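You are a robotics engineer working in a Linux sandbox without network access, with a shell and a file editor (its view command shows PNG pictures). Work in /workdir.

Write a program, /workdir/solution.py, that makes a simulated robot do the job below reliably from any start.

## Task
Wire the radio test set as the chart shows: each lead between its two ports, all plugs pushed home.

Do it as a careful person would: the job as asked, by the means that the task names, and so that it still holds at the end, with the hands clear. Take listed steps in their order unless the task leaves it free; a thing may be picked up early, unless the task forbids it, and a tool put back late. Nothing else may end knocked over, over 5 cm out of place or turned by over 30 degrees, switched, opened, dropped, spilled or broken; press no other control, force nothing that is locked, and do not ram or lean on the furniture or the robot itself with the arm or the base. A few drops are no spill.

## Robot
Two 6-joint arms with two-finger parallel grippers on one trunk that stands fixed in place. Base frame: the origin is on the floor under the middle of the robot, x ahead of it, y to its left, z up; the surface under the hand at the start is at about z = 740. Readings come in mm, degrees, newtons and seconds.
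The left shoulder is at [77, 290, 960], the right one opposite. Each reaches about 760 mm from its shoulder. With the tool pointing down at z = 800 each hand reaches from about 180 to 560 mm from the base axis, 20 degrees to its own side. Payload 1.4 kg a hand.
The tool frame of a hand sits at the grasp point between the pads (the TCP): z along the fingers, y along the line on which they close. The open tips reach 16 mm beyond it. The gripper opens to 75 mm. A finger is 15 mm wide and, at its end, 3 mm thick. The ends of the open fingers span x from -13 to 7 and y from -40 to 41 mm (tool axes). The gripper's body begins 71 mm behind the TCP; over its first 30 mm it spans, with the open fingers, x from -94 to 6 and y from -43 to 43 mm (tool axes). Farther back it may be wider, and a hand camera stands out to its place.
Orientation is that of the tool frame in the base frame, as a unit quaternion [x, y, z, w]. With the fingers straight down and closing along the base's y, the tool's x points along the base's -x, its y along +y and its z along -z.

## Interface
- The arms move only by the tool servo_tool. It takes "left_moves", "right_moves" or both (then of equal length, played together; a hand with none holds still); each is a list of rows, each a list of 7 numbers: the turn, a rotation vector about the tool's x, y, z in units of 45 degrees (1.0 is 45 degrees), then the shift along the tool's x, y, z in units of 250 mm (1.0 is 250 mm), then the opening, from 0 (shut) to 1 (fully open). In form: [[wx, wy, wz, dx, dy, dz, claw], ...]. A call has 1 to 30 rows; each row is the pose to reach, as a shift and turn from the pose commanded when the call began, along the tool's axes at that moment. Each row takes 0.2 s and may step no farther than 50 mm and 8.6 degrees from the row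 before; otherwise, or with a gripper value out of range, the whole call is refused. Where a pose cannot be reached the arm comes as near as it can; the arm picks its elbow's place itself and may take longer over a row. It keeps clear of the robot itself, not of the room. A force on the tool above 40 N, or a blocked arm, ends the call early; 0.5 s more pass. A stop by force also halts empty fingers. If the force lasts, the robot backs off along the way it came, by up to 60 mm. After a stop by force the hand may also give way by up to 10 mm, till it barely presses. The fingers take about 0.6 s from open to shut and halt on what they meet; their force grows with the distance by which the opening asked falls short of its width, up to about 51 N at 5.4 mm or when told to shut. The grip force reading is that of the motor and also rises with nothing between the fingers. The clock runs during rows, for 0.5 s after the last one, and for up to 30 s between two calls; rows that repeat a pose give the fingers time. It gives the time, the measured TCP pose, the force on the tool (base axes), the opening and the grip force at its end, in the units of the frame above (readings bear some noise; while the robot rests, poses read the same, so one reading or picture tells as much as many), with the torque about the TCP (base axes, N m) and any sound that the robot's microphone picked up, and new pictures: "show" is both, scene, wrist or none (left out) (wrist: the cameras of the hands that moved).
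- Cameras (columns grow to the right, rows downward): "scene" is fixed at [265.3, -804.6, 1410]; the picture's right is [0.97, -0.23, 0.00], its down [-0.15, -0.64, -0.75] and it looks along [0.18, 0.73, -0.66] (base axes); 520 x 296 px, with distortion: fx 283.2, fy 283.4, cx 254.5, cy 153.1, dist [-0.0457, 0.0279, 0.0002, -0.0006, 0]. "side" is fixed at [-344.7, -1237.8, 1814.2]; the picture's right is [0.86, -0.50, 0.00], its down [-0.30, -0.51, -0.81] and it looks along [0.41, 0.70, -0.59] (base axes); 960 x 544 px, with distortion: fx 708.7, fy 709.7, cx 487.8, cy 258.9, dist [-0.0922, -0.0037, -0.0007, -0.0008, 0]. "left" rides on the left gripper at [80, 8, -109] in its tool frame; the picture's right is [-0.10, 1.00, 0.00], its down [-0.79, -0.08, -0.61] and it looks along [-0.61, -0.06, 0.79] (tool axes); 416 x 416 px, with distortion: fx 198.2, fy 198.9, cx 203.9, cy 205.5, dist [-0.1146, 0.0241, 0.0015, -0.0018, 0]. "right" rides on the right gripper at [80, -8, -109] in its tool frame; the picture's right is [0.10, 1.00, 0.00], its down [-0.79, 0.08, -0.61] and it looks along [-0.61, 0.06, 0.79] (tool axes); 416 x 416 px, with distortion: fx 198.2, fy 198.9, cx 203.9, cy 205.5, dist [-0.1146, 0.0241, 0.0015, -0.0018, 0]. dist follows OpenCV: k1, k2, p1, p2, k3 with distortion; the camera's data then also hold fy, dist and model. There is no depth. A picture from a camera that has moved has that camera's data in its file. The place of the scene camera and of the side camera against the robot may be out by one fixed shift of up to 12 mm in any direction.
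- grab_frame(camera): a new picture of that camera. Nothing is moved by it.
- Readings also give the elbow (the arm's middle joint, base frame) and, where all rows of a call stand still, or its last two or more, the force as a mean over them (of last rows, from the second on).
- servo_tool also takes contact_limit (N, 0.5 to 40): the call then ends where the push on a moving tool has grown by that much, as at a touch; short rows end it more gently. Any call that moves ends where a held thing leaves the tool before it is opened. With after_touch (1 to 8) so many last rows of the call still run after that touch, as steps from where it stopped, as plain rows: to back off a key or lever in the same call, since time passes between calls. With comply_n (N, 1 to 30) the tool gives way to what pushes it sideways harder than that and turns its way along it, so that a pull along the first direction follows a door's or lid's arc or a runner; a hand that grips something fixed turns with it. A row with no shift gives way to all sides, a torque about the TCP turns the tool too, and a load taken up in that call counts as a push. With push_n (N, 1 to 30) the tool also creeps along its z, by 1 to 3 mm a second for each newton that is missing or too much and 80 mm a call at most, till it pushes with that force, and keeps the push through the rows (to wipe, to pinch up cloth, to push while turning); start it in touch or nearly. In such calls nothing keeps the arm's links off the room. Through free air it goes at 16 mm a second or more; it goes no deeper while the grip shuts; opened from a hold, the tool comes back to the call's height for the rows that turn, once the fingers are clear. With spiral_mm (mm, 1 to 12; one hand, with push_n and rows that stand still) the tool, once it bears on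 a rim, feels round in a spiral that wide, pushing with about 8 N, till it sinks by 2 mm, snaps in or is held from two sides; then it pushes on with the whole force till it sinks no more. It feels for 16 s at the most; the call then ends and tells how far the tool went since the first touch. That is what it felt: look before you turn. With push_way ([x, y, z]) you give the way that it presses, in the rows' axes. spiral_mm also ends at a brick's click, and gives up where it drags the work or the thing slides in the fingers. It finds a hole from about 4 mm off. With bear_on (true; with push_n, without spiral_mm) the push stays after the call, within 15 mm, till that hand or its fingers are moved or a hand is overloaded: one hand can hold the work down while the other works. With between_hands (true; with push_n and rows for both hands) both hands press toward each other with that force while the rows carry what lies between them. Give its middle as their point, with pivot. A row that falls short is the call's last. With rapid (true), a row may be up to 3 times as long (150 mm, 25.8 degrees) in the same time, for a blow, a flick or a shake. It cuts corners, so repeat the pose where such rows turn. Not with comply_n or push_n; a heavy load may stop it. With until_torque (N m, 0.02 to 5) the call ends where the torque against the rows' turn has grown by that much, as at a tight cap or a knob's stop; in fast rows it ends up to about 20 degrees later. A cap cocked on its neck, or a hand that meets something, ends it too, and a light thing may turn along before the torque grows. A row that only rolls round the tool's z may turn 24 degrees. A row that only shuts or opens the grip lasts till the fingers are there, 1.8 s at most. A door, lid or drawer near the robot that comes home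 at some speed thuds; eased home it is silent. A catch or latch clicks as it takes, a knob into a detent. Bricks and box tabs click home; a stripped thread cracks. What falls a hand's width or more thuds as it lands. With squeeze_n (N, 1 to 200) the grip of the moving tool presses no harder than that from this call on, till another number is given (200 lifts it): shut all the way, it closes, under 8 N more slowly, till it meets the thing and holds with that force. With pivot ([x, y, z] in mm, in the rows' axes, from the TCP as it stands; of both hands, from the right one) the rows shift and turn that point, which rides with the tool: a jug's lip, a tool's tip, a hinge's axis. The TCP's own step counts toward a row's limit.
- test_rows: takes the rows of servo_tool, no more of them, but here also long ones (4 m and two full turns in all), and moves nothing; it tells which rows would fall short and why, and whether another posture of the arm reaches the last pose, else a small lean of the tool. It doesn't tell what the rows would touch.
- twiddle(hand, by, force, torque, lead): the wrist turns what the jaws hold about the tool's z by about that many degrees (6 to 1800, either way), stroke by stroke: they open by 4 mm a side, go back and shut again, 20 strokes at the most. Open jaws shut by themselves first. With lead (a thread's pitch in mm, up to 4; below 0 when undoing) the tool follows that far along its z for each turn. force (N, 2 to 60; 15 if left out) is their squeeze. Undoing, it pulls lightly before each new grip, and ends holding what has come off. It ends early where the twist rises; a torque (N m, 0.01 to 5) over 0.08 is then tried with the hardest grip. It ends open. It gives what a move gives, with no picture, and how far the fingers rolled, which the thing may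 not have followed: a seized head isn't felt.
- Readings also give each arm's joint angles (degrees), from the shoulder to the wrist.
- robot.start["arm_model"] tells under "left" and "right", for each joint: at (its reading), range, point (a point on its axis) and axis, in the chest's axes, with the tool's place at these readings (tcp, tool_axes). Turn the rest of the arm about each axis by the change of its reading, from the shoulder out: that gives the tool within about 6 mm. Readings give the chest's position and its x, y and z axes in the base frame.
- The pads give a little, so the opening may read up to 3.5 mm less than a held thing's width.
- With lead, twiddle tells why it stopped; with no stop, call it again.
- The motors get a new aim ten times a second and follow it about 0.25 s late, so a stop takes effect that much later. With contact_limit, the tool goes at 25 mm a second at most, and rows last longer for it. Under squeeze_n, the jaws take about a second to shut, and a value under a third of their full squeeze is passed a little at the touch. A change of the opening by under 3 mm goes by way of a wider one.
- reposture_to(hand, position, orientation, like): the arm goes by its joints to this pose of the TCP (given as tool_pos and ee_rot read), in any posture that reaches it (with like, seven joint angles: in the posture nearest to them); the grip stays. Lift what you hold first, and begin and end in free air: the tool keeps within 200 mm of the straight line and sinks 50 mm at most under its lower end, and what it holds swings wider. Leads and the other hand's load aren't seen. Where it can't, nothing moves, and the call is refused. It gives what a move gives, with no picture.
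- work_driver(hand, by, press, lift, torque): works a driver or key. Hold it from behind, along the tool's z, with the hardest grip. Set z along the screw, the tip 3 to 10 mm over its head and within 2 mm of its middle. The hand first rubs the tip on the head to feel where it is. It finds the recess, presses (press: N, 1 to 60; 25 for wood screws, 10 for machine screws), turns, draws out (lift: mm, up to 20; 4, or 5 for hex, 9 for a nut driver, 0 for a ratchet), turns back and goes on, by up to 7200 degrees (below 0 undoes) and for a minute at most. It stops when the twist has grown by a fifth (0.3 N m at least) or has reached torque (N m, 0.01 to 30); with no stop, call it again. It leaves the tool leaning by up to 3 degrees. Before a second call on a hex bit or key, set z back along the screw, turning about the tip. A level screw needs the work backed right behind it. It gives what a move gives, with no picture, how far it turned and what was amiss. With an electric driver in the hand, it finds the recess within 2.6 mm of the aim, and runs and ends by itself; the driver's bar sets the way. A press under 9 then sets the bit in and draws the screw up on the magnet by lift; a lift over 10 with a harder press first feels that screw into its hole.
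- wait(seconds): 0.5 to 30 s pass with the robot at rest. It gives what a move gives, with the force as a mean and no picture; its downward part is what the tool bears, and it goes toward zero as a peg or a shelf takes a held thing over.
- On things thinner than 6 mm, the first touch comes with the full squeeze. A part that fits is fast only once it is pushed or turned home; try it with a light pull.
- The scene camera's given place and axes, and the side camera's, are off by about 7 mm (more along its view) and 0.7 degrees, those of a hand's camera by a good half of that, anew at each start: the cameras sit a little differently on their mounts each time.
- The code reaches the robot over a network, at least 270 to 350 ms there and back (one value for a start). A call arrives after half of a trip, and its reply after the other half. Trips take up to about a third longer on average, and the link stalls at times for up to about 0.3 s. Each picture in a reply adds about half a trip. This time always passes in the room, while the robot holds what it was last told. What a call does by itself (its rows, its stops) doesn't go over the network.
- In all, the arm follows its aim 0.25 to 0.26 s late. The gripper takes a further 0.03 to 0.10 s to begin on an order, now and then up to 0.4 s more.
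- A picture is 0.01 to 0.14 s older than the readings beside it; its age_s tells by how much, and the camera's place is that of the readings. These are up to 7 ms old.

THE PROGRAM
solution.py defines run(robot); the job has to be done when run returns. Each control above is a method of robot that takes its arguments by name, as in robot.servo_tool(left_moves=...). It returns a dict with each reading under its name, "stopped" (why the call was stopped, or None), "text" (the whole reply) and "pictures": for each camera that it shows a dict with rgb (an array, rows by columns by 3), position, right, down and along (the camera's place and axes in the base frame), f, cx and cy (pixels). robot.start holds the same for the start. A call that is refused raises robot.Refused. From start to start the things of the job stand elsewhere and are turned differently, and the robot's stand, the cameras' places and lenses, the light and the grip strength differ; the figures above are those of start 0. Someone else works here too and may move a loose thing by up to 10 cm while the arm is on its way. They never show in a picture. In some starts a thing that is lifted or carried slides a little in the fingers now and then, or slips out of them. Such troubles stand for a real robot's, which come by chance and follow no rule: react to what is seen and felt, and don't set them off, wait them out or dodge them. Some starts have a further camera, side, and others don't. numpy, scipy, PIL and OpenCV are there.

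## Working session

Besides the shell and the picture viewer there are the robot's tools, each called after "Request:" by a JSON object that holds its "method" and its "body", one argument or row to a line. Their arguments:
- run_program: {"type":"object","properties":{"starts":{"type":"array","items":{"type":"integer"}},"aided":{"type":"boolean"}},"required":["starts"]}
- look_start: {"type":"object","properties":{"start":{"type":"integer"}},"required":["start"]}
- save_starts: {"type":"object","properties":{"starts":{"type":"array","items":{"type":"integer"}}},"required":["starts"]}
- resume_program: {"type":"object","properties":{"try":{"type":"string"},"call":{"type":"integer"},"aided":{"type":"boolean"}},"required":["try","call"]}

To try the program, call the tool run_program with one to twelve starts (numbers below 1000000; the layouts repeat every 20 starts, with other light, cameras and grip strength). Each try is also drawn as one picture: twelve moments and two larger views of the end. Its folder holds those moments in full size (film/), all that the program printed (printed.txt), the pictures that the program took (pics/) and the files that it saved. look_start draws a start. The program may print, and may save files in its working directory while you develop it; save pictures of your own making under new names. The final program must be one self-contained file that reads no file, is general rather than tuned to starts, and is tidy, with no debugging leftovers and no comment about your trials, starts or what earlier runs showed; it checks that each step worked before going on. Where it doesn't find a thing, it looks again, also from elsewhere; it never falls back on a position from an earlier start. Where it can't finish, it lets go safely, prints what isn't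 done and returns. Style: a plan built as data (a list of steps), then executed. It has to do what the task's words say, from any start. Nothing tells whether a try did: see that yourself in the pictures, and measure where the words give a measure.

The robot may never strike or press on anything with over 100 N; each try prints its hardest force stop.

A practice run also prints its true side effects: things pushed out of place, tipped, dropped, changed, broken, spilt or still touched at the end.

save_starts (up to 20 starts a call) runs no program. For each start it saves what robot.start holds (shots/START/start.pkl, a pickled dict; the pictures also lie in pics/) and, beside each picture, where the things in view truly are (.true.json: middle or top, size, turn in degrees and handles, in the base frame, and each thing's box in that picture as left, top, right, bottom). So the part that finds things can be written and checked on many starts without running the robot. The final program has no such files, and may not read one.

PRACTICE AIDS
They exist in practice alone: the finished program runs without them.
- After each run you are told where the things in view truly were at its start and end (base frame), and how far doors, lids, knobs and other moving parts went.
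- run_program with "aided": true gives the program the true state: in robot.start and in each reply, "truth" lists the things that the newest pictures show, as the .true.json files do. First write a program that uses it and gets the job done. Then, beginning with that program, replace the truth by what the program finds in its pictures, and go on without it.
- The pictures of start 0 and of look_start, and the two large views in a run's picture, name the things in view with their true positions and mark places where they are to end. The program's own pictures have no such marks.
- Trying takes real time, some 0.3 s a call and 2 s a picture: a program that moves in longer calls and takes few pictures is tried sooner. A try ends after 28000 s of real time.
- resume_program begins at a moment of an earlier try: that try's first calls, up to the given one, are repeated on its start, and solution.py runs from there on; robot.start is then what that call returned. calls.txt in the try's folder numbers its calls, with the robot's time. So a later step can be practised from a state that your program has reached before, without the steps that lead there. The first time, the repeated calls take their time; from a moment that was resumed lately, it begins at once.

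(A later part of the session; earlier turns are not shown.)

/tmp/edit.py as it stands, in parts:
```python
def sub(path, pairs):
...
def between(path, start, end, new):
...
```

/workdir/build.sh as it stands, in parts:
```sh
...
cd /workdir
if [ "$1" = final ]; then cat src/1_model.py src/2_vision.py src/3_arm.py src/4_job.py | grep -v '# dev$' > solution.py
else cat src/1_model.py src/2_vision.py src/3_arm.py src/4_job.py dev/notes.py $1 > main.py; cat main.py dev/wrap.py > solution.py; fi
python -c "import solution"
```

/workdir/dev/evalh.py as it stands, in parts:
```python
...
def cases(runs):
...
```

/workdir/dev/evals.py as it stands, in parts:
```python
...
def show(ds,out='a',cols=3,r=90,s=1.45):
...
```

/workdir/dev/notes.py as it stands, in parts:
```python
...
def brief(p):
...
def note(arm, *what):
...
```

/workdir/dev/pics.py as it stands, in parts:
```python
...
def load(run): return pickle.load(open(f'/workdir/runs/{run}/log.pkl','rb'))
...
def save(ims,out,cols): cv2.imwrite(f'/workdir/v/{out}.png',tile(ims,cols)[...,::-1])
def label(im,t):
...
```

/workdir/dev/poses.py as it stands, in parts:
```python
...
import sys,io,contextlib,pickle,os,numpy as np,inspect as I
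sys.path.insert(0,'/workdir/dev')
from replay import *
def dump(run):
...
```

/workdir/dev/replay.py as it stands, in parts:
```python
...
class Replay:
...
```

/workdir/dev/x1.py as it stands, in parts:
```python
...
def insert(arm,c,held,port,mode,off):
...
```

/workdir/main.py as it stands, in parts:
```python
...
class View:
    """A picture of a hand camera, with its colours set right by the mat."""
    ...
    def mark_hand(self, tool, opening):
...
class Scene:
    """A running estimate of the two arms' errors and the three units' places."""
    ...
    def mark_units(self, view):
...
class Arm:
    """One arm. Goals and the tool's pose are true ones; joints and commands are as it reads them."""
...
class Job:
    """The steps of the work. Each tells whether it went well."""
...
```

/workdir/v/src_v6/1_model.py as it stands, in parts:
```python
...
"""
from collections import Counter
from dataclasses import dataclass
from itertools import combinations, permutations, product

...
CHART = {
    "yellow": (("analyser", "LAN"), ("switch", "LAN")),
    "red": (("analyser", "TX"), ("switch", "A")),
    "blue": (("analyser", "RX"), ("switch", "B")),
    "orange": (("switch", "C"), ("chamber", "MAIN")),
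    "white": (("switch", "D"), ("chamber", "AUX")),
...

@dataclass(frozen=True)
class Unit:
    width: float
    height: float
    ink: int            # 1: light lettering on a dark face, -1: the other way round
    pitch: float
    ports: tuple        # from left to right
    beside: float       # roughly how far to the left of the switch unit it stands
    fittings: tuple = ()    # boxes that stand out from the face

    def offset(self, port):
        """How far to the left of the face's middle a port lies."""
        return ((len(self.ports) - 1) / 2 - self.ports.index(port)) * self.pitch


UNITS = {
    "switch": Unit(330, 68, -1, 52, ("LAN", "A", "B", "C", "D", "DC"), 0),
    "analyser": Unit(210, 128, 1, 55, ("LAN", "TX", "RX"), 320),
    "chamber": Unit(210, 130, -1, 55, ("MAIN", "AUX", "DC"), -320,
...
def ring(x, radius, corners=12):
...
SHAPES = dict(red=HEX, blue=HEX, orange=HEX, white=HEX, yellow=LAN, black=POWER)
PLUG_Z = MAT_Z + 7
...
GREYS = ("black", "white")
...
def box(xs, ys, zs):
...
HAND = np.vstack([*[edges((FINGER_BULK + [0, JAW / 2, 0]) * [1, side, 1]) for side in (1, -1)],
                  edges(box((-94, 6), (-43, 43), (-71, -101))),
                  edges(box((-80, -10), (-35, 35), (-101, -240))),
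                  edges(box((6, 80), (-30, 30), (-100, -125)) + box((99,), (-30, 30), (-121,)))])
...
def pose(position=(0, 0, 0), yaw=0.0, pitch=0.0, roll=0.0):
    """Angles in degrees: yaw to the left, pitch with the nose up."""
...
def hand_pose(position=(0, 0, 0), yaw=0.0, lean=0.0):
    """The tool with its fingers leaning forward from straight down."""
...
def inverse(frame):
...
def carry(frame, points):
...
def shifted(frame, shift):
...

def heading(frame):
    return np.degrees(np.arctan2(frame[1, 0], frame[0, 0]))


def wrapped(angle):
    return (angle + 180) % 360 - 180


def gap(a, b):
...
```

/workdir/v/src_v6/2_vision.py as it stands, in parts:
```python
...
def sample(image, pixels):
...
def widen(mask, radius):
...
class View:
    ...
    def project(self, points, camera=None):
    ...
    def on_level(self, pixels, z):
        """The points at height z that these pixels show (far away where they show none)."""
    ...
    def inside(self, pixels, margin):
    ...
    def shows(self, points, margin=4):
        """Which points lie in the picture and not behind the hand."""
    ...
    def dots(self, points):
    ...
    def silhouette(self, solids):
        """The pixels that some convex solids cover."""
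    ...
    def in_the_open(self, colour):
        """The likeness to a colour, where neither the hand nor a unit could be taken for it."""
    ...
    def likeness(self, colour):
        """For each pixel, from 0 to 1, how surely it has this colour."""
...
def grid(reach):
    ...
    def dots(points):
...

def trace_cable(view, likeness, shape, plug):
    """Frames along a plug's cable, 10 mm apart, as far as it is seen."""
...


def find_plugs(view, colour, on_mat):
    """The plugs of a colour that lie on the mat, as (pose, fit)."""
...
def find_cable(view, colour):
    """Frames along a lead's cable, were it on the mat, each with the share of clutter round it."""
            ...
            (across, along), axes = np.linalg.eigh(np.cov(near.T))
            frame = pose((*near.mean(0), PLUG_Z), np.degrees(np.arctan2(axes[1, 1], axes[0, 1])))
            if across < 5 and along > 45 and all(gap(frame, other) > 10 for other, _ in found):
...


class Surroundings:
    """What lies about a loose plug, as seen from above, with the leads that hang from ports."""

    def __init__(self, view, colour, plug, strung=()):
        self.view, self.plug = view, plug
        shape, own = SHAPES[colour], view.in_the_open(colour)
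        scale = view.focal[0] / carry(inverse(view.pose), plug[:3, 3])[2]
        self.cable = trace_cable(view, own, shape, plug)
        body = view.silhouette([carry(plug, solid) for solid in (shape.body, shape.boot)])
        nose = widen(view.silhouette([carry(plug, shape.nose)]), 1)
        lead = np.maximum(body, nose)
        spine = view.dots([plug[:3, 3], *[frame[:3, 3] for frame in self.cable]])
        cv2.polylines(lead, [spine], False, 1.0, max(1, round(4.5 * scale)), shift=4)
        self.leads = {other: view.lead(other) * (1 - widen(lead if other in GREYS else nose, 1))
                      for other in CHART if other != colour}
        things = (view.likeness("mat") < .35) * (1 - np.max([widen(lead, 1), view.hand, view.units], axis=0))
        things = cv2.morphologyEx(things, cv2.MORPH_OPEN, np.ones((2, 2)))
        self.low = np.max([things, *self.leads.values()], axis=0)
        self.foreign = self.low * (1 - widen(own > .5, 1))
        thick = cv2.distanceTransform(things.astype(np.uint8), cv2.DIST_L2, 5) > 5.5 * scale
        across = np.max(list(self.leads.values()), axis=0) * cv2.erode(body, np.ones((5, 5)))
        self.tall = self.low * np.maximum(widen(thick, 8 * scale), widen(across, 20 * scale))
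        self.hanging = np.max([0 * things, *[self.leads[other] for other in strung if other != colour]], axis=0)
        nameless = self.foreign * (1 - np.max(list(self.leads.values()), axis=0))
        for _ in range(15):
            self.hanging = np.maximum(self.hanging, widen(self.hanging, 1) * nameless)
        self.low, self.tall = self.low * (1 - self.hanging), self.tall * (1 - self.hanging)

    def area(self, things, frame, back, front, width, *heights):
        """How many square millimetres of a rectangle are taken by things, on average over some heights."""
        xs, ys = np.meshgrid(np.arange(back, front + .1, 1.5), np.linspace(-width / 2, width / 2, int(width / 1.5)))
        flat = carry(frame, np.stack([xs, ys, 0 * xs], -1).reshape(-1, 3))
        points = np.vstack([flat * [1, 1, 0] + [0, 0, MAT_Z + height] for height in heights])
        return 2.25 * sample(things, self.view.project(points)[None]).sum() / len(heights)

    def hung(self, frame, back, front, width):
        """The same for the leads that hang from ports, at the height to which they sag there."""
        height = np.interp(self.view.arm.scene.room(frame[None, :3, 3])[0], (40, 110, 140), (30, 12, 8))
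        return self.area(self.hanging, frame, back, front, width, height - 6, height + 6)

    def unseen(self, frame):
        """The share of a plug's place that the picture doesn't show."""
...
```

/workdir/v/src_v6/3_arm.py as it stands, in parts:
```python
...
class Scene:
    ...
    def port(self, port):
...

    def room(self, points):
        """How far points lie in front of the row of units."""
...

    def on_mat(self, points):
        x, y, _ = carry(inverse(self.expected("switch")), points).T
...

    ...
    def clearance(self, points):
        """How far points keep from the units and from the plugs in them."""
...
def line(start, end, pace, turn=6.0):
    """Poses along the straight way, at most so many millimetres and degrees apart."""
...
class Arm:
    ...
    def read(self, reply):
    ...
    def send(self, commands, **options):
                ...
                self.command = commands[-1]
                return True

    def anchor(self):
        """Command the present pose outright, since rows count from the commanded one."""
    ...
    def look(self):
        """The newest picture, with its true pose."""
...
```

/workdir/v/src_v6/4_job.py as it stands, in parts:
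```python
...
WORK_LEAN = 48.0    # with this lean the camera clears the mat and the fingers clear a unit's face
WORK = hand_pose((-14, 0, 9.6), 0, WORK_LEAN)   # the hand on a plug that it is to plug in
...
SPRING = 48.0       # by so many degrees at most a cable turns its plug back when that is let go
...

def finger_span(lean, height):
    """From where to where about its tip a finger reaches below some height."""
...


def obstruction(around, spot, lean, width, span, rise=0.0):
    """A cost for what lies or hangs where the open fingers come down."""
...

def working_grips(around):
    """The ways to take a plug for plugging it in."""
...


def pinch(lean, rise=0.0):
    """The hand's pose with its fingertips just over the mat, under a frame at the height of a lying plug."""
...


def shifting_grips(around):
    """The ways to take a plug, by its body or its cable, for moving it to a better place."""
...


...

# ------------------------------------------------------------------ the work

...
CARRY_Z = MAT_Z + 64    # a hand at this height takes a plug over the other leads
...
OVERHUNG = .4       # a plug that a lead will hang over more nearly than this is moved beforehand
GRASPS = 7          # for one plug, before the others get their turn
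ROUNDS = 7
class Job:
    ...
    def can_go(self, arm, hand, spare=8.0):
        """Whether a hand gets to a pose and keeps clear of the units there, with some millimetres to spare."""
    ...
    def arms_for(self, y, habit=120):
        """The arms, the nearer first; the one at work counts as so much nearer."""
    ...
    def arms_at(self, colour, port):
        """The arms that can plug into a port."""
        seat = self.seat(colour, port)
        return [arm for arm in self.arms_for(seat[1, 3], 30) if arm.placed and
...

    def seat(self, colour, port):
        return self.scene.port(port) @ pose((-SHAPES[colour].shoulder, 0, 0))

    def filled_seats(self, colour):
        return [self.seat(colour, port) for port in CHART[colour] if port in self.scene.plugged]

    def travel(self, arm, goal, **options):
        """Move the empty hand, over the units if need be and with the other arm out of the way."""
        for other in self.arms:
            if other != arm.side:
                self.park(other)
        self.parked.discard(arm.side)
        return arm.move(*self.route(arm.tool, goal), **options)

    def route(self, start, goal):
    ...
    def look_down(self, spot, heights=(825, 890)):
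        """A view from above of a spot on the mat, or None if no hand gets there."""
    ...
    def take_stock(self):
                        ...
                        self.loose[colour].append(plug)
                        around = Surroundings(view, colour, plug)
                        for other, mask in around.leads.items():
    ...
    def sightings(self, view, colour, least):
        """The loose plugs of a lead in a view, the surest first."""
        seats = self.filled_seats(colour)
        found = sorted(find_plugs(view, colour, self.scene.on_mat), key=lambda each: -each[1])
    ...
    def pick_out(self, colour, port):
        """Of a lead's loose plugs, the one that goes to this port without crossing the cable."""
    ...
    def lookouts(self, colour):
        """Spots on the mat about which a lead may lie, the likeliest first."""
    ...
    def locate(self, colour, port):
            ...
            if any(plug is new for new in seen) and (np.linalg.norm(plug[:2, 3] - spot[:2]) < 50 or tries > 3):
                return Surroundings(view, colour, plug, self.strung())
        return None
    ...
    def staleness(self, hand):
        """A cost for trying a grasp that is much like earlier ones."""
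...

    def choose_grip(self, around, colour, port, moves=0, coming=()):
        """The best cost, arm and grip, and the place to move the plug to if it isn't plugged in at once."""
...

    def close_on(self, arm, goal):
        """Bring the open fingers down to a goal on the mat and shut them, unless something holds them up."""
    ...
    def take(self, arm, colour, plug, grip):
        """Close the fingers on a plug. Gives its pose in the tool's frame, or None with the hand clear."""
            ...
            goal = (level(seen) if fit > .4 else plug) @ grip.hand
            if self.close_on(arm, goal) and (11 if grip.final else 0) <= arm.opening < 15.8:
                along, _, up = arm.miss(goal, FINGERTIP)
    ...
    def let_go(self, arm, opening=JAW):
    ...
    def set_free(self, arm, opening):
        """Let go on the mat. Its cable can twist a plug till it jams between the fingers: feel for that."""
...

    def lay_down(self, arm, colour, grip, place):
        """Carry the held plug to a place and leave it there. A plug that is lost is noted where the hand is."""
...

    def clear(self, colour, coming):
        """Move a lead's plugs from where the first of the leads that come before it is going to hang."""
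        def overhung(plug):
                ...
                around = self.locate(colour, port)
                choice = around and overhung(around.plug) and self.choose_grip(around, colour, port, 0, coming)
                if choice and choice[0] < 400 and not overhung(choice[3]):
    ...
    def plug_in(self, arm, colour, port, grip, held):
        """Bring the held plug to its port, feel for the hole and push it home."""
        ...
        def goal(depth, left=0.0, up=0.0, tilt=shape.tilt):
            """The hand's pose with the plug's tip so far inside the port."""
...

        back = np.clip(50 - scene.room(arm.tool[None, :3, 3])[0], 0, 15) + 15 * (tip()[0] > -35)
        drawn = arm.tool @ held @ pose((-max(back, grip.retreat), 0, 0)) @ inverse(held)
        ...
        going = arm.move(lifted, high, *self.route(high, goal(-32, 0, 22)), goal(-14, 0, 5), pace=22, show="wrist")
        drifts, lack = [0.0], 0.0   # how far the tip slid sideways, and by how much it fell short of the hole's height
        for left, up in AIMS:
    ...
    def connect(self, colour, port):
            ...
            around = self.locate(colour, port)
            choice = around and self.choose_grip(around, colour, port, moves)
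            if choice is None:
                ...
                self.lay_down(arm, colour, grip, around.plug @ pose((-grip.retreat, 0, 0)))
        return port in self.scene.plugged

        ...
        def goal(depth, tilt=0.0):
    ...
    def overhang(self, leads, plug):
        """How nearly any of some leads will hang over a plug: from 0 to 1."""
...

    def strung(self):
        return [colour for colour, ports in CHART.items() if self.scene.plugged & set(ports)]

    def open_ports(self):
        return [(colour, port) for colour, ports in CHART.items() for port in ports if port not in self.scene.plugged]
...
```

```bash
cd /workdir && cat > dev/e7.py <<'E'
import sys; sys.path.insert(0,'/workdir/dev')
from edit import *
sub('src/1_model.py',[("from collections import Counter\nfrom dataclasses import dataclass\n","from collections import Counter, namedtuple\nfrom dataclasses import dataclass, replace\n"),
("""def wrapped(angle):""","""def bearing(vector):
    return np.degrees(np.arctan2(vector[1], vector[0]))


def wrapped(angle):"""),
("""def heading(frame):
    return np.degrees(np.arctan2(frame[1, 0], frame[0, 0]))
""","""def heading(frame):
    return bearing(frame[:, 0])
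""")])
between('src/2_vision.py','def trace_cable(','def find_plugs(','''def trace_cable(view, likeness, shape, plug, steps=6, cover=0):
    """Frames along a plug's cable, 10 mm apart, as far as it is seen. It may run under a cover for a while."""
    frames, seen = [plug @ pose((shape.boot[:, 0].min(), 0, -1))], 1
    turns, possible = np.arange(-40, 41, 5), np.maximum(likeness, .4 * cover)
    while len(frames) <= min(steps, seen + 4):
        ways = [frames[-1] @ pose(yaw=turn) for turn in turns]
        pixels = view.project(np.array([carry(way, [(-x, 0, -1) for x in (4, 7, 10, 13)]) for way in ways]))
        scores = (sample(possible, pixels) * view.inside(pixels, 0)).mean(1) - np.abs(turns) / 400
        if scores.max() < .3:
            break
        frames.append(ways[scores.argmax()] @ pose((-10, 0, -1 if len(frames) < 4 else 0)))
        if sample(likeness, pixels)[scores.argmax()].mean() > .3:
            seen = len(frames)
    return frames[:seen]


''')
sub('src/2_vision.py',[("frame = pose((*near.mean(0), PLUG_Z), np.degrees(np.arctan2(axes[1, 1], axes[0, 1])))","frame = pose((*near.mean(0), PLUG_Z), bearing(axes[:, 1]))"),
("self.view.arm.scene.room(frame[None, :3, 3])[0]","self.scene.room_at(frame)")])
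between('src/2_vision.py','class Surroundings:','    def area(','''class Surroundings:
    """What is in the way of a lead and its loose plug, as seen from above: what lies and what hangs from ports."""

    def __init__(self, view, colour, plug=None):
        self.view, self.plug, self.scene = view, plug, view.arm.scene
        shape, own = SHAPES[colour], view.in_the_open(colour)
        others = {other: view.lead(other) for other in CHART if other != colour}
        scale, self.cable = 1.0, []
        body = nose = lead = self.hanging = 0 * own
        if plug is not None:
            scale = view.focal[0] / carry(inverse(view.pose), plug[:3, 3])[2]
            self.cable = trace_cable(view, own, shape, plug, 15, np.max(list(others.values()), axis=0))
            body = view.silhouette([carry(plug, solid) for solid in (shape.body, shape.boot)])
            nose = widen(view.silhouette([carry(plug, shape.nose)]), 1)
            lead = np.maximum(body, nose)
            spine = view.dots([plug[:3, 3], *[frame[:3, 3] for frame in self.cable]])
            cv2.polylines(lead, [spine], False, 1.0, max(1, round(4.5 * scale)), shift=4)
            by_port = view.silhouette([seat[:3, 3] + ring(-20, 190, 24)[:, ::-1] for seat in self.scene.seats(colour)])
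            self.hanging = .4 * view.lead(colour) * by_port * (1 - widen(lead, 4))
        self.leads = {other: mask * (1 - widen(lead if other in GREYS else nose, 1)) for other, mask in others.items()}
        named = np.max(list(self.leads.values()), axis=0)
        things = (view.likeness("mat") < .35) * (1 - np.max([widen(lead, 1), view.hand, view.units], axis=0))
        things = cv2.morphologyEx(things, cv2.MORPH_OPEN, np.ones((2, 2)))
        self.low = np.maximum(things, named)
        self.foreign = self.low * (1 - widen(own > .5, 1))
        thick = cv2.distanceTransform(things.astype(np.uint8), cv2.DIST_L2, 5) > 5.5 * scale
        across = named * cv2.erode(body, np.ones((5, 5)))
        self.tall = self.low * np.maximum(widen(thick, 8 * scale), widen(across, 20 * scale))
        strung = np.max([0 * own, *[self.leads[other] for other in self.scene.strung() if other != colour]], axis=0)
        for _ in range(15):
            strung = np.maximum(strung, widen(strung, 1) * self.foreign * (1 - named))
        self.hanging = np.maximum(self.hanging, strung)
        self.low, self.tall = self.low * (1 - strung), self.tall * (1 - strung)

''')
sub('src/3_arm.py',[('''    def room(self, points):''','''    def seat(self, colour, port):
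        """The pose of a plug that is home in a port."""
        return self.port(port) @ pose((-SHAPES[colour].shoulder, 0, 0))

    def seats(self, colour):
        """The poses of those plugs of a lead that are plugged in."""
        return [self.seat(colour, port) for port in CHART[colour] if port in self.plugged]

    def strung(self):
        """The leads that hang from ports."""
        return [colour for colour in CHART if self.seats(colour)]

    def room(self, points):'''),
('''    def on_mat(self, points):''','''    def room_at(self, frame):
        return self.room(frame[None, :3, 3])[0]

    def on_mat(self, points):''')])

J='src/4_job.py'
between(J,'@dataclass(frozen=True)\nclass Grip:','def finger_span(','''@dataclass(frozen=True)
class Grip:
    """A way to take a plug: to plug it in ("work"), or to "drag", "tow" or "lift" it to a better place."""
    kind: str
    cost: float         # for its awkwardness and for what is in the fingers' way
    spot: np.ndarray    # the place taken, in the plug's frame
    hand: np.ndarray    # the hand's pose in the plug's frame
    width: float        # of what it takes
    span: tuple         # from where to where about the spot the fingers would catch a hanging lead
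    retreat: float = 0.0    # how far the plug is drawn back from under a lead before it is lifted


# The hand moves as if to put the plug at a place; the plug, which follows its cable too, comes to rest near it.
Move = namedtuple("Move", "cost place rest")
Choice = namedtuple("Choice", "cost arm grip move")


''')
between(J,'def working_grips(','def pinch(','''def raising(around, grip, kind):
    """A grip as one for taking the plug up: at once, or after drawing it back from under a lead."""
    over_nose, behind = around.hung(around.plug, 7, 28, 16), around.hung(around.plug, -46, -14, 27)
    return [replace(grip, kind=kind, cost=grip.cost + more, retreat=retreat)
            for retreat, more in ((0, 3 * over_nose), (35, 10 + .3 * over_nose + behind))]


def working_grips(around):
    """The ways to take a plug for plugging it in."""
    spot, span = pose((-2, 0, 0)), (-11, 9)
    return raising(around, Grip("work", obstruction(around, spot, WORK_LEAN, 16, span), spot, WORK, 16, span), "work")


''')
between(J,'def shifting_grips(','# ------------------------------------------------------------------ the work','''def shifting_grips(around, lifting):
    """The ways to take a plug, by its body or its cable, for moving it to a better place."""
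    spots = [("drag", pose((x, 0, 0)), 16, abs(x)) for x in (0, 7, -7)]
    for k, frame in enumerate(around.cable[1:]):
        frame = inverse(around.plug) @ frame
        spots.append(("drag" if k < 2 else "tow", pose((*frame[:2, 3], 0), heading(frame)), 4.5, 40 + 4 * k))
    grips = []
    for (kind, frame, width, cost), lean, turn in product(spots, (4, 18, 33, 48), (0, 180)):
        spot, span = frame @ pose(yaw=turn), finger_span(lean, 18)
        for rise in (0, 3.5) if width == 16 and lean < 20 else (0,):
            awkwardness = 45 + cost + abs(lean - 15) / 3 + turn / 9 + 5 * rise
            total = awkwardness + obstruction(around, spot, lean, width, span, rise)
            grips.append(Grip(kind, total, spot, spot @ pinch(lean, rise), width, span))
            grips += raising(around, grips[-1], "lift") if lifting and width == 16 else []
    return grips


def level(plug):
    return pose((*plug[:2, 3], PLUG_Z), heading(plug))


def hover(hand):
    return shifted(hand @ pose((0, 0, -8)), (0, 0, 30))


# ------------------------------------------------------------------ ways to move a plug


def leave(around, place, cost):
    """The move that leaves a plug at a place, where its cable turns it back."""
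    cable = around.cable[:7]
    pull = place[:2, 3] - carry(cable[-1], (10 * len(cable) - 80, 0, 0))[:2]
    spring = np.clip(wrapped(bearing(pull) - heading(place)), -SPRING, SPRING)
    return Move(cost + .5 * max(0, 70 - np.linalg.norm(pull)), place, place @ pose(yaw=spring))


def drags(around, target):
    """Short moves along the mat, with or without a turn toward the port."""
    plug, moves = around.plug, []
    turn = wrapped(heading(target) - heading(plug))
    for shift, share in product(grid(6) * 18, (0, 1, 1.5) if abs(turn) > 25 else (0,)):
        place = pose(plug[:3, 3] + (*shift, 0), heading(plug) + np.clip(share * turn, -130, 130))
        move = leave(around, place, .25 * np.linalg.norm(shift) + 4 * share)
        if shift.any() or abs(wrapped(heading(move.rest) - heading(plug))) > 25:
            moves.append(move)
    return moves


def tows(around, grip, seats):
    """Pulls on the cable. The more of it there is between hand and plug, the more the plug swings into its wake."""
    hold, length, moves = around.plug @ grip.spot, np.linalg.norm(grip.spot[:3, 3]), []
    for shift in np.c_[grid(6) * 22, np.zeros(13 ** 2)]:
        way, end = np.linalg.norm(shift), shifted(hold, shift)
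        angle = wrapped(bearing(-shift) - bearing((around.plug - hold)[:, 3]))
        if way > 40 and abs(angle) < 75 and all(
                gap(hold, seat) > 110 and gap(end, seat) < max(gap(hold, seat), 365 - length) for seat in seats):
            left = 2 * np.degrees(np.arctan(np.tan(np.radians(angle / 2)) * np.exp(-way / length)))
            swing = (angle - left) * np.clip((length - 50) / 60, 0, 1)
            rest = pose(end[:3, 3], swing) @ shifted(around.plug, -hold[:3, 3])
            passing = max(around.hung(each, -12, 12, 14) for each in line(around.plug, rest, 15, 90))
            moves.append(Move(.25 * way + .2 * abs(angle) + .4 * passing, shifted(around.plug, shift), rest))
    return moves


def lifts(around, site, target):
    """Moves over the other leads to the front of the port, where a further view shows the site."""
    moves = [leave(around, level(target @ pose((-x, y, 0))), 25 + .1 * abs(y))
             for x, y in product(range(60, 170, 18), range(-108, 109, 18))]
    return [move._replace(cost=move.cost + .7 * site.hung(move.rest, -70, -26, 12))
            for move in moves if gap(move.place, around.plug) > 50]


def hindrance(around, grip, place):
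    """A cost for what the fingers brush on their way along the mat, and for turning a plug by its cable."""
    lever = max(np.linalg.norm(grip.spot[:3, 3]) - 20, 0)
    return .03 * lever * abs(wrapped(heading(place) - heading(around.plug))) + sum(
        around.hung(each @ grip.spot, *grip.span, grip.width + 18)
        + .1 * around.area(around.tall, each, -20, 25, 24, 12) for each in line(around.plug, place, 15, 40))


''')
sub(J,[('''GRASPS = 7  ''','''RISKY = 400.0   # a grasp that costs more is likely to catch another lead
GRASPS = 7  '''),
('''    def seat(self, colour, port):
        return self.scene.port(port) @ pose((-SHAPES[colour].shoulder, 0, 0))

    def filled_seats(self, colour):
        return [self.seat(colour, port) for port in CHART[colour] if port in self.scene.plugged]

''',''),
('''    def strung(self):
        return [colour for colour, ports in CHART.items() if self.scene.plugged & set(ports)]

''',''),
("Surroundings(view, colour, plug, self.strung())","Surroundings(view, colour, plug)")])
between(J,'    def choose_grip(','    def close_on(','''    def choose(self, around, colour, port, moves=0, coming=()):
        """The best way to take a plug, and where to move it if it isn't plugged in at once.

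        Each move made so far counts against a further one. With leads coming, it is only moved out of their way.
        """
        grips = shifting_grips(around, not coming) + ([] if coming else working_grips(around))
        costs = [grip.cost + self.staleness(around.plug @ grip.hand) + 25 * moves * (grip.kind != "work")
                 for grip in grips]
        plugging = self.arms_at(colour, port)
        choices, tried, known = [], Counter(), {}
        for cost, grip in sorted(zip(costs, grips), key=lambda each: each[0]):
            hand, sort = around.plug @ grip.hand, (grip.kind, *grip.spot[:2, 3])
            if any(choice.cost <= cost + 20 * (grip.kind != "work") for choice in choices) or tried[sort] >= 3:
                continue
            stations = hand, hover(hand), hover(around.plug @ pose((-grip.retreat, 0, 0)) @ grip.hand)
            arm = next((arm for arm in (plugging if grip.kind == "work" else self.arms_for(hand[1, 3]))
                        if all(self.can_go(arm, station, 0) for station in stations)), None)
            if arm and grip.kind == "work":
                choices.append(Choice(cost, arm, grip, None))
            elif arm:
                tried[sort] += 1
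                key = sort if grip.kind == "tow" else grip.kind
                if key not in known:
                    known[key] = self.good_moves(around, grip, colour, port, coming)
                ways = [(cost + move.cost + (grip.kind != "lift" and hindrance(around, grip, move.place)), move)
                        for move in known[key]]
                choices += [next((Choice(total, arm, grip, move) for total, move in sorted(ways, key=lambda way: way[0])
                                  if self.can_carry(arm, grip, around.plug, move.place)), Choice(np.inf, *[None] * 3))]
        return min((choice for choice in choices if choice.arm), key=lambda choice: choice.cost, default=None)

    def good_moves(self, around, grip, colour, port, coming):
        """The moves with a grip after which a plug would lie free and handy for plugging in, with their costs."""
        site, target, seats = around, self.scene.port(port), self.scene.seats(colour)
        if grip.kind == "lift":
            view = self.look_down(carry(target, (-100, 0, 0)))
            site = view and Surroundings(view, colour)
            moves = lifts(around, site, target) if site else []
        else:
            moves = drags(around, target) if grip.kind == "drag" else tows(around, grip, seats)
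        # A plug that is taken from within a lead's bow to a port beyond it winds its own cable round that lead.
        foreign = [lead for lead in (*coming, *self.scene.strung())
                   if lead != colour and not self.encloses([lead], target)]
        rated = [Move(cost + site.area(site.foreign, rest, -25, 20, 46, 3) + site.hung(rest, -26, 38, 52)
                      + 250 * self.overhang(coming, rest) + 60 * self.encloses(foreign, rest) + 60 * site.unseen(rest)
                      + .05 * gap(rest, target) + .4 * abs(wrapped(heading(rest) - heading(target))), place, rest)
                 for cost, place, rest in moves if self.scene.room_at(rest) > 55 and rest[0, 3] > 300
                 and all(gap(rest, seat) < max(290, gap(around.plug, seat)) for seat in seats)]
        plugging, handy, others = self.arms_at(colour, port), [], []
        for move in sorted(rated, key=lambda move: move.cost)[:250 if grip.kind == "drag" else 40]:
            if any(self.can_go(arm, hover(move.rest @ WORK)) and self.can_go(arm, move.rest @ WORK) for arm in plugging):
                handy.append(move)
            else:
                others.append(move._replace(cost=move.cost + (70 if coming else 140)))
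            if len(handy) == 30:
                break
        return handy + others[:15]

    def can_carry(self, arm, grip, plug, place):
        way = [hover(place)] if grip.kind == "lift" else line(plug, place, 15, 20)
        return self.can_go(arm, place @ grip.hand, 0) and all(
            self.scene.clearance(np.vstack([carry(each @ grip.hand, HAND), carry(each, (27, 0, 0))])) > 2
            for each in way)

''')
between(J,'    def lay_down(','    def clear(','''    def lift_off(self, arm, grip, held):
        """The way that takes a held plug away from the units, from under other leads and up."""
        back = np.clip(50 - self.scene.room_at(arm.tool), 0, 15)
        back += 15 * (self.scene.room_at(arm.tool @ held @ pose((26, 0, 0))) < 35)
        drawn = arm.tool @ held @ pose((-max(back, grip.retreat), 0, 0)) @ inverse(held)
        lifted = shifted(drawn, (0, 0, 4 if grip.retreat else 12))
        return [lifted, shifted(lifted, (-back / 2, 0, max(0, CARRY_Z - lifted[2, 3])))]

    def lay_down(self, arm, colour, grip, place, rest):
        """Carry the held plug to a place and leave it there. A plug that is lost is noted where the hand is."""
        hand, high = place @ grip.hand, grip.kind in ("work", "lift")
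        z = CARRY_Z if high else hand[2, 3] + 7
        way = [shifted(end, (0, 0, z - end[2, 3])) for end in (arm.tool, hand)]
        if grip.kind == "lift":
            start = self.lift_off(arm, grip, inverse(grip.hand))
            way = start + self.route(start[-1], way[-1])
        if grip.kind == "work" and arm.opening < .8:
            rest = level(arm.tool)
        elif not arm.move(*way, shifted(hand, (0, 0, 1)), pace=16 if high else 10, touch=True):
            rest = level(arm.tool @ inverse(grip.hand))
        self.loose[colour].append(rest)
        self.set_free(arm, grip.width + 10)

    def shift(self, colour, plug, choice):
        """Move a plug to a better place."""
        taken = self.take(choice.arm, colour, plug, choice.grip) is not None
        if taken:
            self.lay_down(choice.arm, colour, choice.grip, choice.move.place, choice.move.rest)
        return taken

    def cable_pulls(self, colour, port):
        """Holds on a lead's cable, each with the fingers' opening and some pulls, the most promising first."""
        plug, seats, holds = self.pick_out(colour, port), self.scene.seats(colour), []
        for spot in self.lookouts(colour)[:4] if plug is None else [plug[:3, 3] - (60, 0, 0)]:
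            view = self.look_down(spot, (875, 830))
            around = view and Surroundings(view, colour)
            for frame, clutter in find_cable(view, colour) if view else ():
                pulls = []
                for shift in product((-45, -85, -125), (0, -60, 60), (0,)):
                    end = shifted(frame, shift)
                    if all(gap(end, seat) < max(gap(frame, seat) + 40, 230) for seat in seats):
                        brushed = sum(around.hung(each, -15, 15, 30) for each in line(frame, end, 15))
                        pulls.append((brushed + shift[0] + .2 * gap(end, self.scene.port(port)), shift))
                pulls = sorted(pulls)[:5]
                cost = 300 * clutter + (self.scene.room_at(frame) if plug is None else gap(frame, plug))
                cost += sum(np.interp(gap(frame, seat), (80, 120, 250), (500, 130, 0)) for seat in seats)
                for lean, turn, askew in product((18, 33, 48), (0, 180), (0, 40, -40)):
                    hand = frame @ pose(yaw=turn + askew) @ pinch(lean)
                    holds += [(cost + more + 2 * abs(askew) + self.staleness(hand), hand, 16 + abs(askew) / 4, shift)
                              for more, shift in pulls]
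        return [hold[1:] for hold in sorted(holds, key=lambda hold: hold[0])]

    def draw_out(self, colour, port):
        """Pull a lead into the open by its cable, for a plug that is hidden or can't be got at."""
        for hand, opening, shift in self.cable_pulls(colour, port):
            end = shifted(hand, shift)
            for arm in self.arms_for(hand[1, 3]):
                if all(self.can_go(arm, station, 0) for station in (hand, end, hover(hand))):
                    note(arm, "DRAW OUT", brief(hand @ hand_pose()), opening, shift)  # dev
                    arm.claw = opening
                    self.attempts.append(hand)
                    self.travel(arm, hover(hand), show="wrist")
                    arm.look()
                    if self.close_on(arm, hand):
                        arm.move(shifted(arm.tool, (0, 0, 5)), shifted(end, (0, 0, 5)), pace=10, touch=True)
                    self.set_free(arm, opening)
                    return True
        return False

''')
between(J,'                choice = around and overhung(around.plug)','        return True\n\n    # -- plugging in','''                choice = around and overhung(around.plug) and self.choose(around, colour, port, 0, coming)
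                if choice and choice.cost < RISKY and not overhung(choice.move.rest):
                    chosen(around, choice)  # dev
                    self.shift(colour, around.plug, choice)
''')
between(J,'        back = np.clip(50 - scene.room(arm.tool','        drifts, lack','''        start = self.lift_off(arm, grip, held)
        going = arm.move(*start, *self.route(start[-1], goal(-32, 0, 22)), goal(-14, 0, 5), pace=22, show="wrist")
''')
between(J,'            choice = around and self.choose_grip(around, colour, port, moves)','        return port in self.scene.plugged','''            choice = around and self.choose(around, colour, port, moves)
            if (choice is None or choice.cost > RISKY) and pulls < 2:
                pulls += 1
                if self.draw_out(colour, port):
                    continue
            if choice is None:
                break
            chosen(around, choice)  # dev
            _, arm, grip, move = choice
            if move:
                moves += self.shift(colour, around.plug, choice)
            elif (held := self.take(arm, colour, around.plug, grip)) is None:
                continue
            elif self.plug_in(arm, colour, port, grip, held):
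                self.scene.plugged.add(port)
                self.let_go(arm)
            else:
                place = around.plug @ pose((-grip.retreat, 0, 0))
                self.lay_down(arm, colour, grip, place, place)
''')
s=open(J).read()
s=s.replace('self.filled_seats(','self.scene.seats(').replace('self.seat(','self.scene.seat(').replace('(11 if grip.final else 0)','(11 if grip.kind in ("work", "lift") else 0)')
open(J,'w').write(s)
open('dev/notes.py','a').write('''def grip_name(g):
    x = g.spot[0, 3] if g.width == 16 else -np.linalg.norm(g.spot[:3, 3])
    local = inverse(g.spot) @ g.hand
    return (g.kind, int(g.retreat)) if g.kind == "work" else (g.kind, round(x), round(np.degrees(np.arcsin(local[0, 2]))), int(abs(heading(g.spot)) > 100) * 180, int(g.retreat))
def chosen(around, c):
    note(c.arm, "grip", c.arm.side, grip_name(c.grip), round(c.grip.cost), round(c.cost), "work", round(min(g.cost for g in working_grips(around))), c.move is not None and brief(c.move.rest))
''')
E
python dev/e7.py && ./build.sh && grep -n "final\|\.room(" src/*.py
```

```text
src/3_arm.py:54:        return self.room(frame[None, :3, 3])[0]
src/3_arm.py:58:        return (self.room(points) > 3) & (points[:, 0] > 150) & (x < 70) & (np.abs(y) < 650)
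```

```bash
cd /workdir && cat > dev/cases.py <<'E'
"""cases.py RUN.. : keep the state at each choice of a grip -> runs/RUN/cases.pkl"""
import sys,os,copy,io,contextlib; sys.path.insert(0,'/workdir/dev')
from replay import *
os.chdir('/tmp')
for run in sys.argv[1:]:
    m=load(f'/workdir/runs/{run}/main.py'); rb=Replay(run); out=[]
    name='choose' if hasattr(m.Job,'choose') else 'choose_grip'; old=getattr(m.Job,name)
    def new(job,around,colour,port,moves=0,coming=()):
        v=around.view; k=rb.k
        d=copy.deepcopy(dict(k=k,colour=colour,port=port,moves=moves,coming=coming,plug=around.plug,pose=v.pose,side=v.arm.side,opening=v.opening,pic=v.arm.reply['pictures'][v.arm.side],
            scene=job.scene.__dict__,job={a:b for a,b in job.__dict__.items() if a not in('scene','arms')},
            arms={s:{a:b for a,b in x.__dict__.items() if a not in('robot','scene','reply')} for s,x in job.arms.items()}))
        out.append(d); return old(job,around,colour,port,moves,coming)
    setattr(m.Job,name,new)
    with contextlib.redirect_stdout(io.StringIO()):
        try: m.run(rb)
        except End as e: print(run,e,file=sys.stderr)
    pickle.dump(out,open(f'/workdir/runs/{run}/cases.pkl','wb')); print(run,len(out))
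E
cat > dev/choose.py <<'E'
"""choose.py PREFIX out start:call,call .. | start:all : the present code's choice in recorded cases"""
import sys,os,time; sys.path.insert(0,'/workdir/dev')
from replay import load as loadm
from pics import *
m=loadm('/workdir/main.py'); os.chdir('/tmp')
def restore(d):
    job=m.Job.__new__(m.Job); job.__dict__.update(d['job']); job.scene=m.Scene(); job.scene.__dict__.update(d['scene']); job.arms={}
    for s,x in d['arms'].items():
        a=job.arms[s]=m.Arm.__new__(m.Arm); a.__dict__.update(x); a.scene=job.scene
    v=m.View(d['pic']); v.pose=d['pose']; v.arm=job.arms[d['side']]; v.opening=d['opening']; v.mark_hand(v.arm.tool_in_camera,v.opening); job.scene.mark_units(v)
    job.look_down=lambda *a: v
    return job,v
if __name__=='__main__':
  ims=[]
  for a in sys.argv[3:]:
    s,ks=a.split(':')
    for d in pickle.load(open(f'/workdir/runs/{sys.argv[1]}_start{s}/cases.pkl','rb')):
        if ks not in('all','odd') and str(d['k']) not in ks.split(','): continue
        job,v=restore(d); t=time.time()
        around=m.Surroundings(v,d['colour'],d['plug']); w=min(g.cost for g in m.working_grips(around))
        c=job.choose(around,d['colour'],d['port'],d['moves'],d['coming'])
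        if ks=='odd' and c and c.cost<60: continue
        txt=f"{m.grip_name(c.grip)} {c.grip.cost:.0f} c{c.cost:.0f} w{w:.0f}" if c else 'None'
        print(s,d['k'],d['colour'],d['port'][1],m.brief(d['plug']),txt,c and c.move and m.brief(c.move.rest),'clear'*bool(d['coming']),f'{time.time()-t:.0f}s')
        im=d['pic']['rgb'].copy(); im[around.hanging>.2]=(im[around.hanging>.2]*.6+np.array([100,0,100])).astype(np.uint8); S=1
        px=lambda p:(v.project(np.array(p))*S).round().astype(np.int32)
        for f in around.cable: cv2.circle(im,tuple(map(int,px(f[:3,3]))),1,(0,255,255),-1)
        if c:
            f=around.plug@c.grip.spot; cv2.polylines(im,[px(m.carry(f,[(0,-14,-3),(0,14,-3)]))],False,(255,255,255),2)
            if c.move:
                cv2.polylines(im,[px(m.carry(c.move.rest,[(-22,0,0),(-12,7,0),(12,7,0),(26,0,0),(12,-7,0),(-12,-7,0)]))],True,(255,255,0),1)
                cv2.polylines(im,[px([f[:3,3],(c.move.place@c.grip.spot)[:3,3]])],False,(255,255,255),1)
        ims.append(label(im[::-1,::-1][90:],f"{s}:{d['k']} {txt}"))
  save(ims,sys.argv[2],min(4,len(ims)))
E
time (python dev/cases.py 022_start25 022_start22 022_start31 022_start21 & python dev/cases.py 022_start27 022_start39 022_start36 022_start24; wait)
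```

```text
022_start27 20
022_start39 28
022_start36 18
022_start24 18
022_start25 52
022_start22 20
022_start31 23
022_start21 18
real	6m43.502s
user	10m37.152s
sys	0m1.016s
```

```bash
cd /workdir && time python dev/choose.py 022 out 22:197,208 31:247,259,279 36:206 27:216,240 39:169,227 25:164,194,203,247,445,265
```

```text
22 197 blue RX (422, 148, 71) ('tow', -121, 33, 0, 0) 152 c342 w371 (344, 11, 66)  18s
22 208 blue RX (396, 100, 15) ('work', 35) 364 c364 w364 None  11s
31 247 black DC (422, -332, -79) ('lift', 7, 18, 0, 0) 195 c245 w413 (430, -453, -48)  6s
31 259 black DC (430, -328, -73) ('tow', -51, 33, 0, 0) 198 c384 w966 (451, -285, -74)  6s
31 279 black DC (424, -318, -82) ('drag', -31, 33, 0, 0) 704 c959 w1251 (370, -336, -48)  4s
36 206 orange MAIN (473, -341, -63) ('work', 0) 455 c455 w455 None  0s
27 216 orange MAIN (390, -272, -80) ('tow', -81, 18, 0, 0) 106 c169 w199 (360, -244, -69)  13s
27 240 orange MAIN (395, -253, -86) ('tow', -91, 18, 0, 0) 114 c235 w273 (371, -240, -70)  11s
39 169 red A (399, -119, -42) ('tow', -91, 33, 0, 0) 115 c236 w665 (327, -13, -46)  16s
39 227 red A (450, -159, -52) ('work', 0) 238 c238 w238 None  0s
25 164 blue RX (301, 220, 13) ('drag', 0, 4, 0, 0) 54 c96 w27 (355, 292, 30)  2s
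25 194 blue B (325, 175, 10) ('lift', -7, 4, 0, 35) 252 c300 w129 (402, -52, -48)  5s
25 203 blue B (351, 255, 4) ('drag', -42, 4, 0, 0) 93 c184 w97 (333, 345, 49)  5s
25 247 blue B (377, 274, 56) ('work', 0) 576 c576 w576 None  9s
25 265 blue B (367, 193, 82) ('tow', -87, 33, 0, 0) 123 c436 w1211 (308, 80, 77)  9s
25 445 blue B (411, 116, 14) ('lift', 0, 18, 0, 0) 50 c123 w133 (420, -53, -48)  4s
real	2m1.631s
user	2m1.609s
sys	0m0.175s
```

View /workdir/v/out.png

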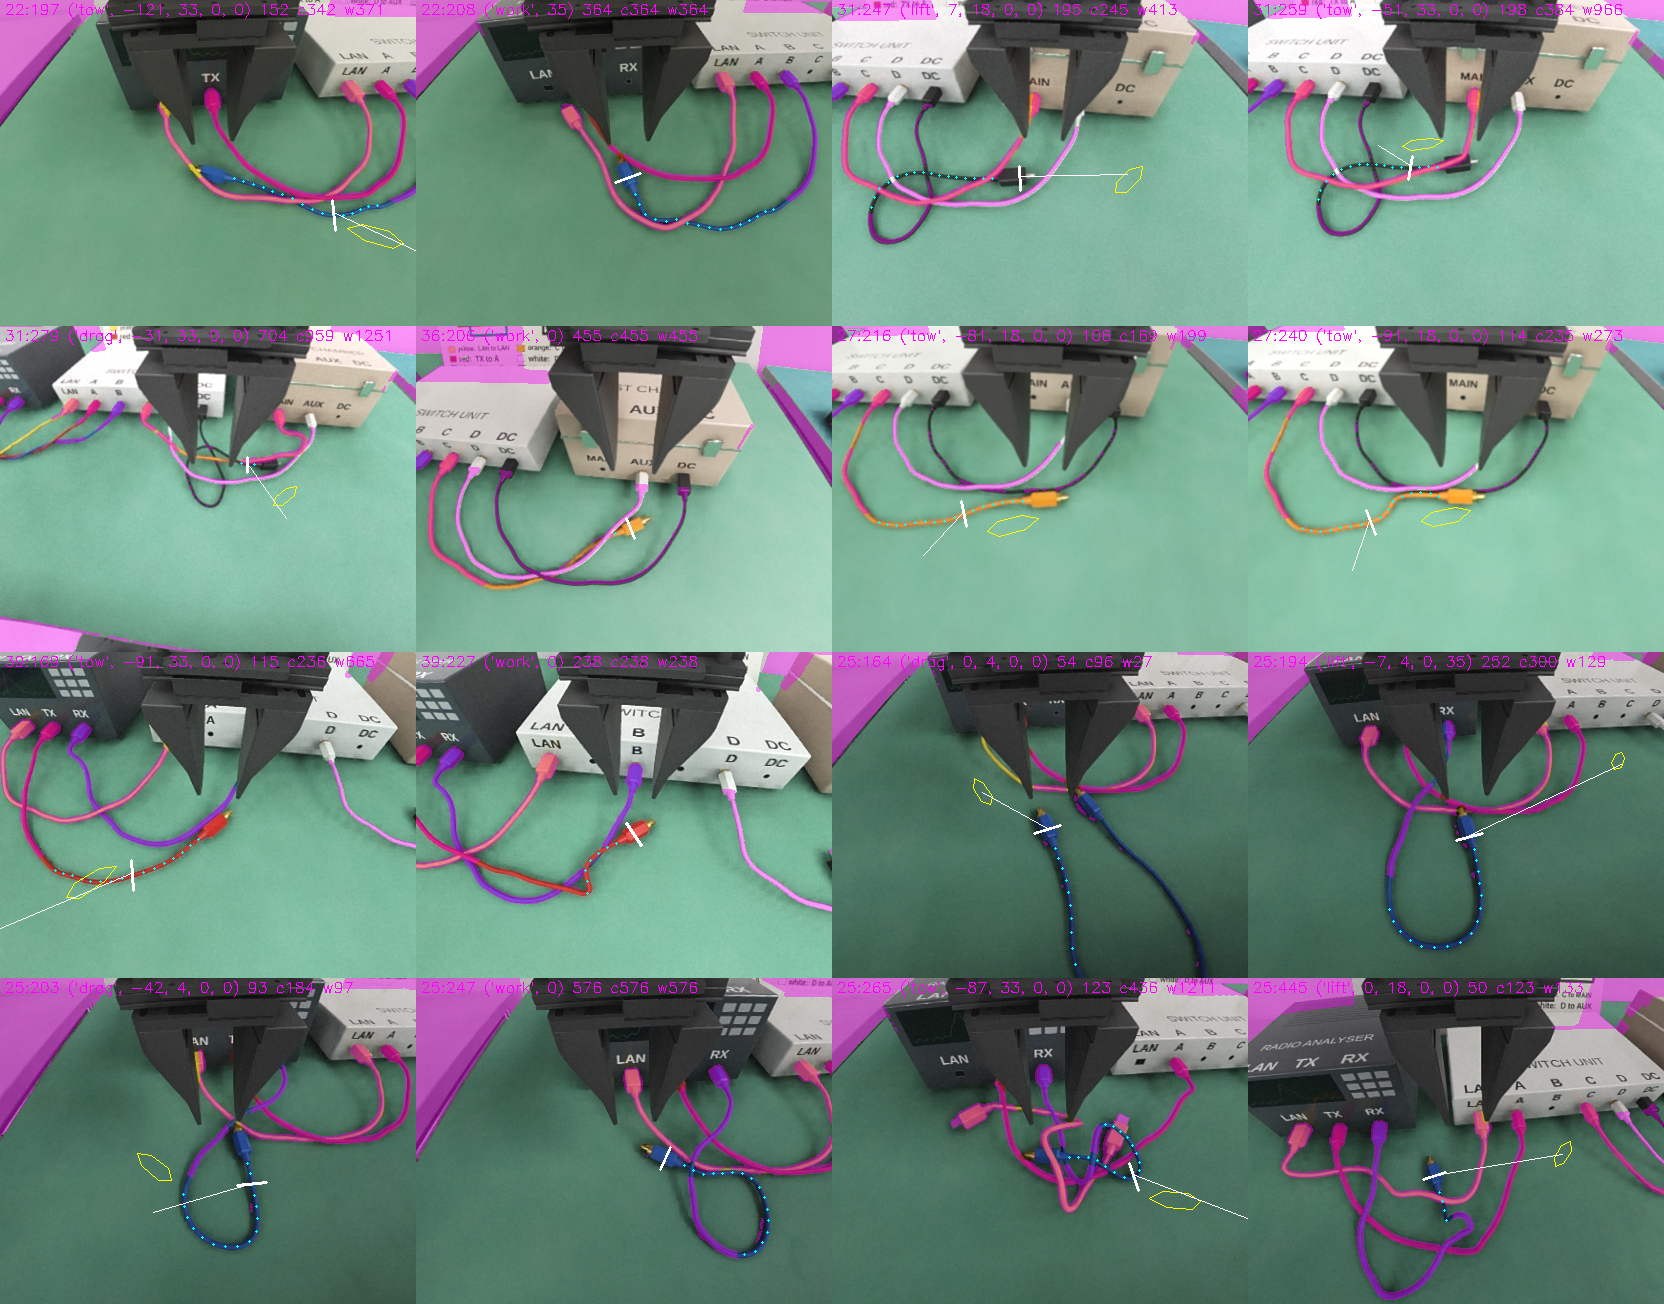

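```bash
cd /workdir && cat > dev/e8.py <<'E'
import sys; sys.path.insert(0,'/workdir/dev')
from edit import *
sub('src/2_vision.py',[('''        others = {other: view.lead(other) for other in CHART if other != colour}
''','''        ground = view.on_level(np.argwhere(own >= 0)[:, ::-1].astype(float), PLUG_Z).reshape(*own.shape, 3)
        stretch = {lead: sum(np.linalg.norm(ground - seat[:3, 3], axis=2) for seat in self.scene.seats(lead))
                   for lead in CHART}     # how long a lead would have to be to get to each pixel from its ports
        others = {other: view.lead(other) * (stretch[other] < 560) for other in CHART if other != colour}
'''),('''            by_port = view.silhouette([seat[:3, 3] + ring(-20, 190, 24)[:, ::-1] for seat in self.scene.seats(colour)])
            self.hanging = .4 * view.lead(colour) * by_port * (1 - widen(lead, 4))
''','''            if self.scene.seats(colour):
                self.hanging = .4 * view.lead(colour) * (stretch[colour] < 190) * (1 - widen(lead, 4))
''')])
sub('src/4_job.py',[("25 + .1 * abs(y)","45 + .1 * abs(y)")])
between('src/4_job.py','''        # A plug that is taken from within''','''        plugging, handy, others''','''        rated = [move._replace(cost=move.cost + site.crowding(move.rest) + self.bother(colour, port, around.plug, move.rest, coming))
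                 for move in moves if self.scene.room_at(move.rest) > 55 and move.rest[0, 3] > 300
                 and all(gap(move.rest, seat) < max(290, gap(around.plug, seat)) for seat in seats)]
''')
sub('src/4_job.py',[('''        rated = [move._replace(cost=move.cost + site.crowding(move.rest) + self.bother(colour, port, around.plug, move.rest, coming))
                 for move in moves if self.scene.room_at(move.rest) > 55 and move.rest[0, 3] > 300
                 and all(gap(move.rest, seat) < max(290, gap(around.plug, seat)) for seat in seats)]
''','''        rated = [Move(cost + site.crowding(rest) + self.bother(colour, port, around.plug, rest, coming), place, rest)
                 for cost, place, rest in moves if self.scene.room_at(rest) > 55 and rest[0, 3] > 300
                 and all(gap(rest, seat) < max(290, gap(around.plug, seat)) for seat in seats)]
'''),('''    def can_carry(''','''    def bother(self, colour, port, plug, rest, coming):
        """A cost for how awkwardly a plug that is moved to some rest would lie for its way to the port."""
        target = self.scene.port(port)
        # A plug that is taken from within a lead's bow to a port beyond it winds its own cable round that lead.
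        foreign = [lead for lead in (*coming, *self.scene.strung())
                   if lead != colour and not self.encloses([lead], target)]
        cost = 60 * self.encloses(foreign, rest) + 250 * self.overhang(coming, rest)
        for seat in self.scene.seats(colour):   # beyond its other end's port it would lie across its own cable
            before, after = (np.sign((target - seat)[1, 3]) * (each - seat)[1, 3] for each in (plug, rest))
            cost += 2 * max(0, min(before, 40) - after)
        return cost + .05 * gap(rest, target) + .4 * abs(wrapped(heading(rest) - heading(target)))

    def can_carry(''')])
between('src/2_vision.py','    def unseen(',None,'''    def crowding(self, frame):
        """A cost for leaving a plug at a place: for what lies or hangs there, and for what the picture doesn't show."""
        unseen = 1 - self.view.shows(carry(frame, box((-30, 0, 25), (-18, 0, 18), (0,)))).mean()
        return self.area(self.foreign, frame, -25, 20, 46, 3) + self.hung(frame, -26, 38, 52) + 60 * unseen
''')
E
python dev/e8.py && ./build.sh && time python dev/choose.py 022 out 25:194,203,213,222,233,319,329,354 21:26,37,151,217 31:90,100,138,160
```

```text
25 194 blue B (325, 175, 10) ('lift', -7, 4, 0, 35) 147 c215 w52 (402, -52, -48)  5s
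25 203 blue B (351, 255, 4) ('lift', -7, 33, 0, 0) 190 c343 w97 (402, -52, -48)  8s
25 213 blue B (378, 267, 44) ('tow', -99, 18, 180, 0) 134 c270 w870 (324, 236, 66)  16s
25 222 blue B (370, 270, 4) ('work', 0) 381 c381 w249 None  10s
25 233 blue B (383, 288, 44) ('drag', -42, 18, 0, 0) 108 c287 w331 (329, 252, 62)  17s
25 319 yellow LAN (427, 278, 119) ('drag', 0, 48, 180, 0) 76 c262 w47 (409, 278, 93)  3s
25 329 yellow LAN (405, 289, 123) ('drag', -31, 4, 0, 0) 89 c188 w0 (387, 289, 48)  5s
25 354 yellow LAN (360, 177, -15) ('work', 0) 392 c392 w392 None  5s
21 26 red A (351, 18, -78) ('lift', 7, 18, 0, 0) 53 c107 w593 (407, 95, -9)  2s
21 37 red A (407, 24, -80) ('lift', 0, 18, 0, 0) 68 c168 w358 (335, 59, -49)  6s
21 151 blue RX (382, 315, 65) ('drag', -42, 33, 0, 0) 120 c146 w526 (400, 261, 19)  1s
21 217 orange MAIN (385, -295, -68) ('drag', -42, 33, 0, 0) 97 c130 w320 (403, -223, -20)  4s
31 90 yellow LAN (433, -10, -72) ('drag', -42, 33, 0, 0) 95 c236 w1065 (433, 62, -24)  13s
31 100 yellow LAN (428, 63, -66) ('drag', 7, 18, 0, 0) 53 c107 w682 (446, 45, -15)  3s
31 138 red TX (438, 90, 37) ('drag', -32, 18, 0, 0) 86 c182 w629 (456, 36, -9)  10s
31 160 red A (436, -50, -76) ('drag', 0, 4, 0, 0) 51 c98 w102 (364, -14, -9)  4s
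real	1m53.699s
user	1m56.180s
sys	0m0.140s
```

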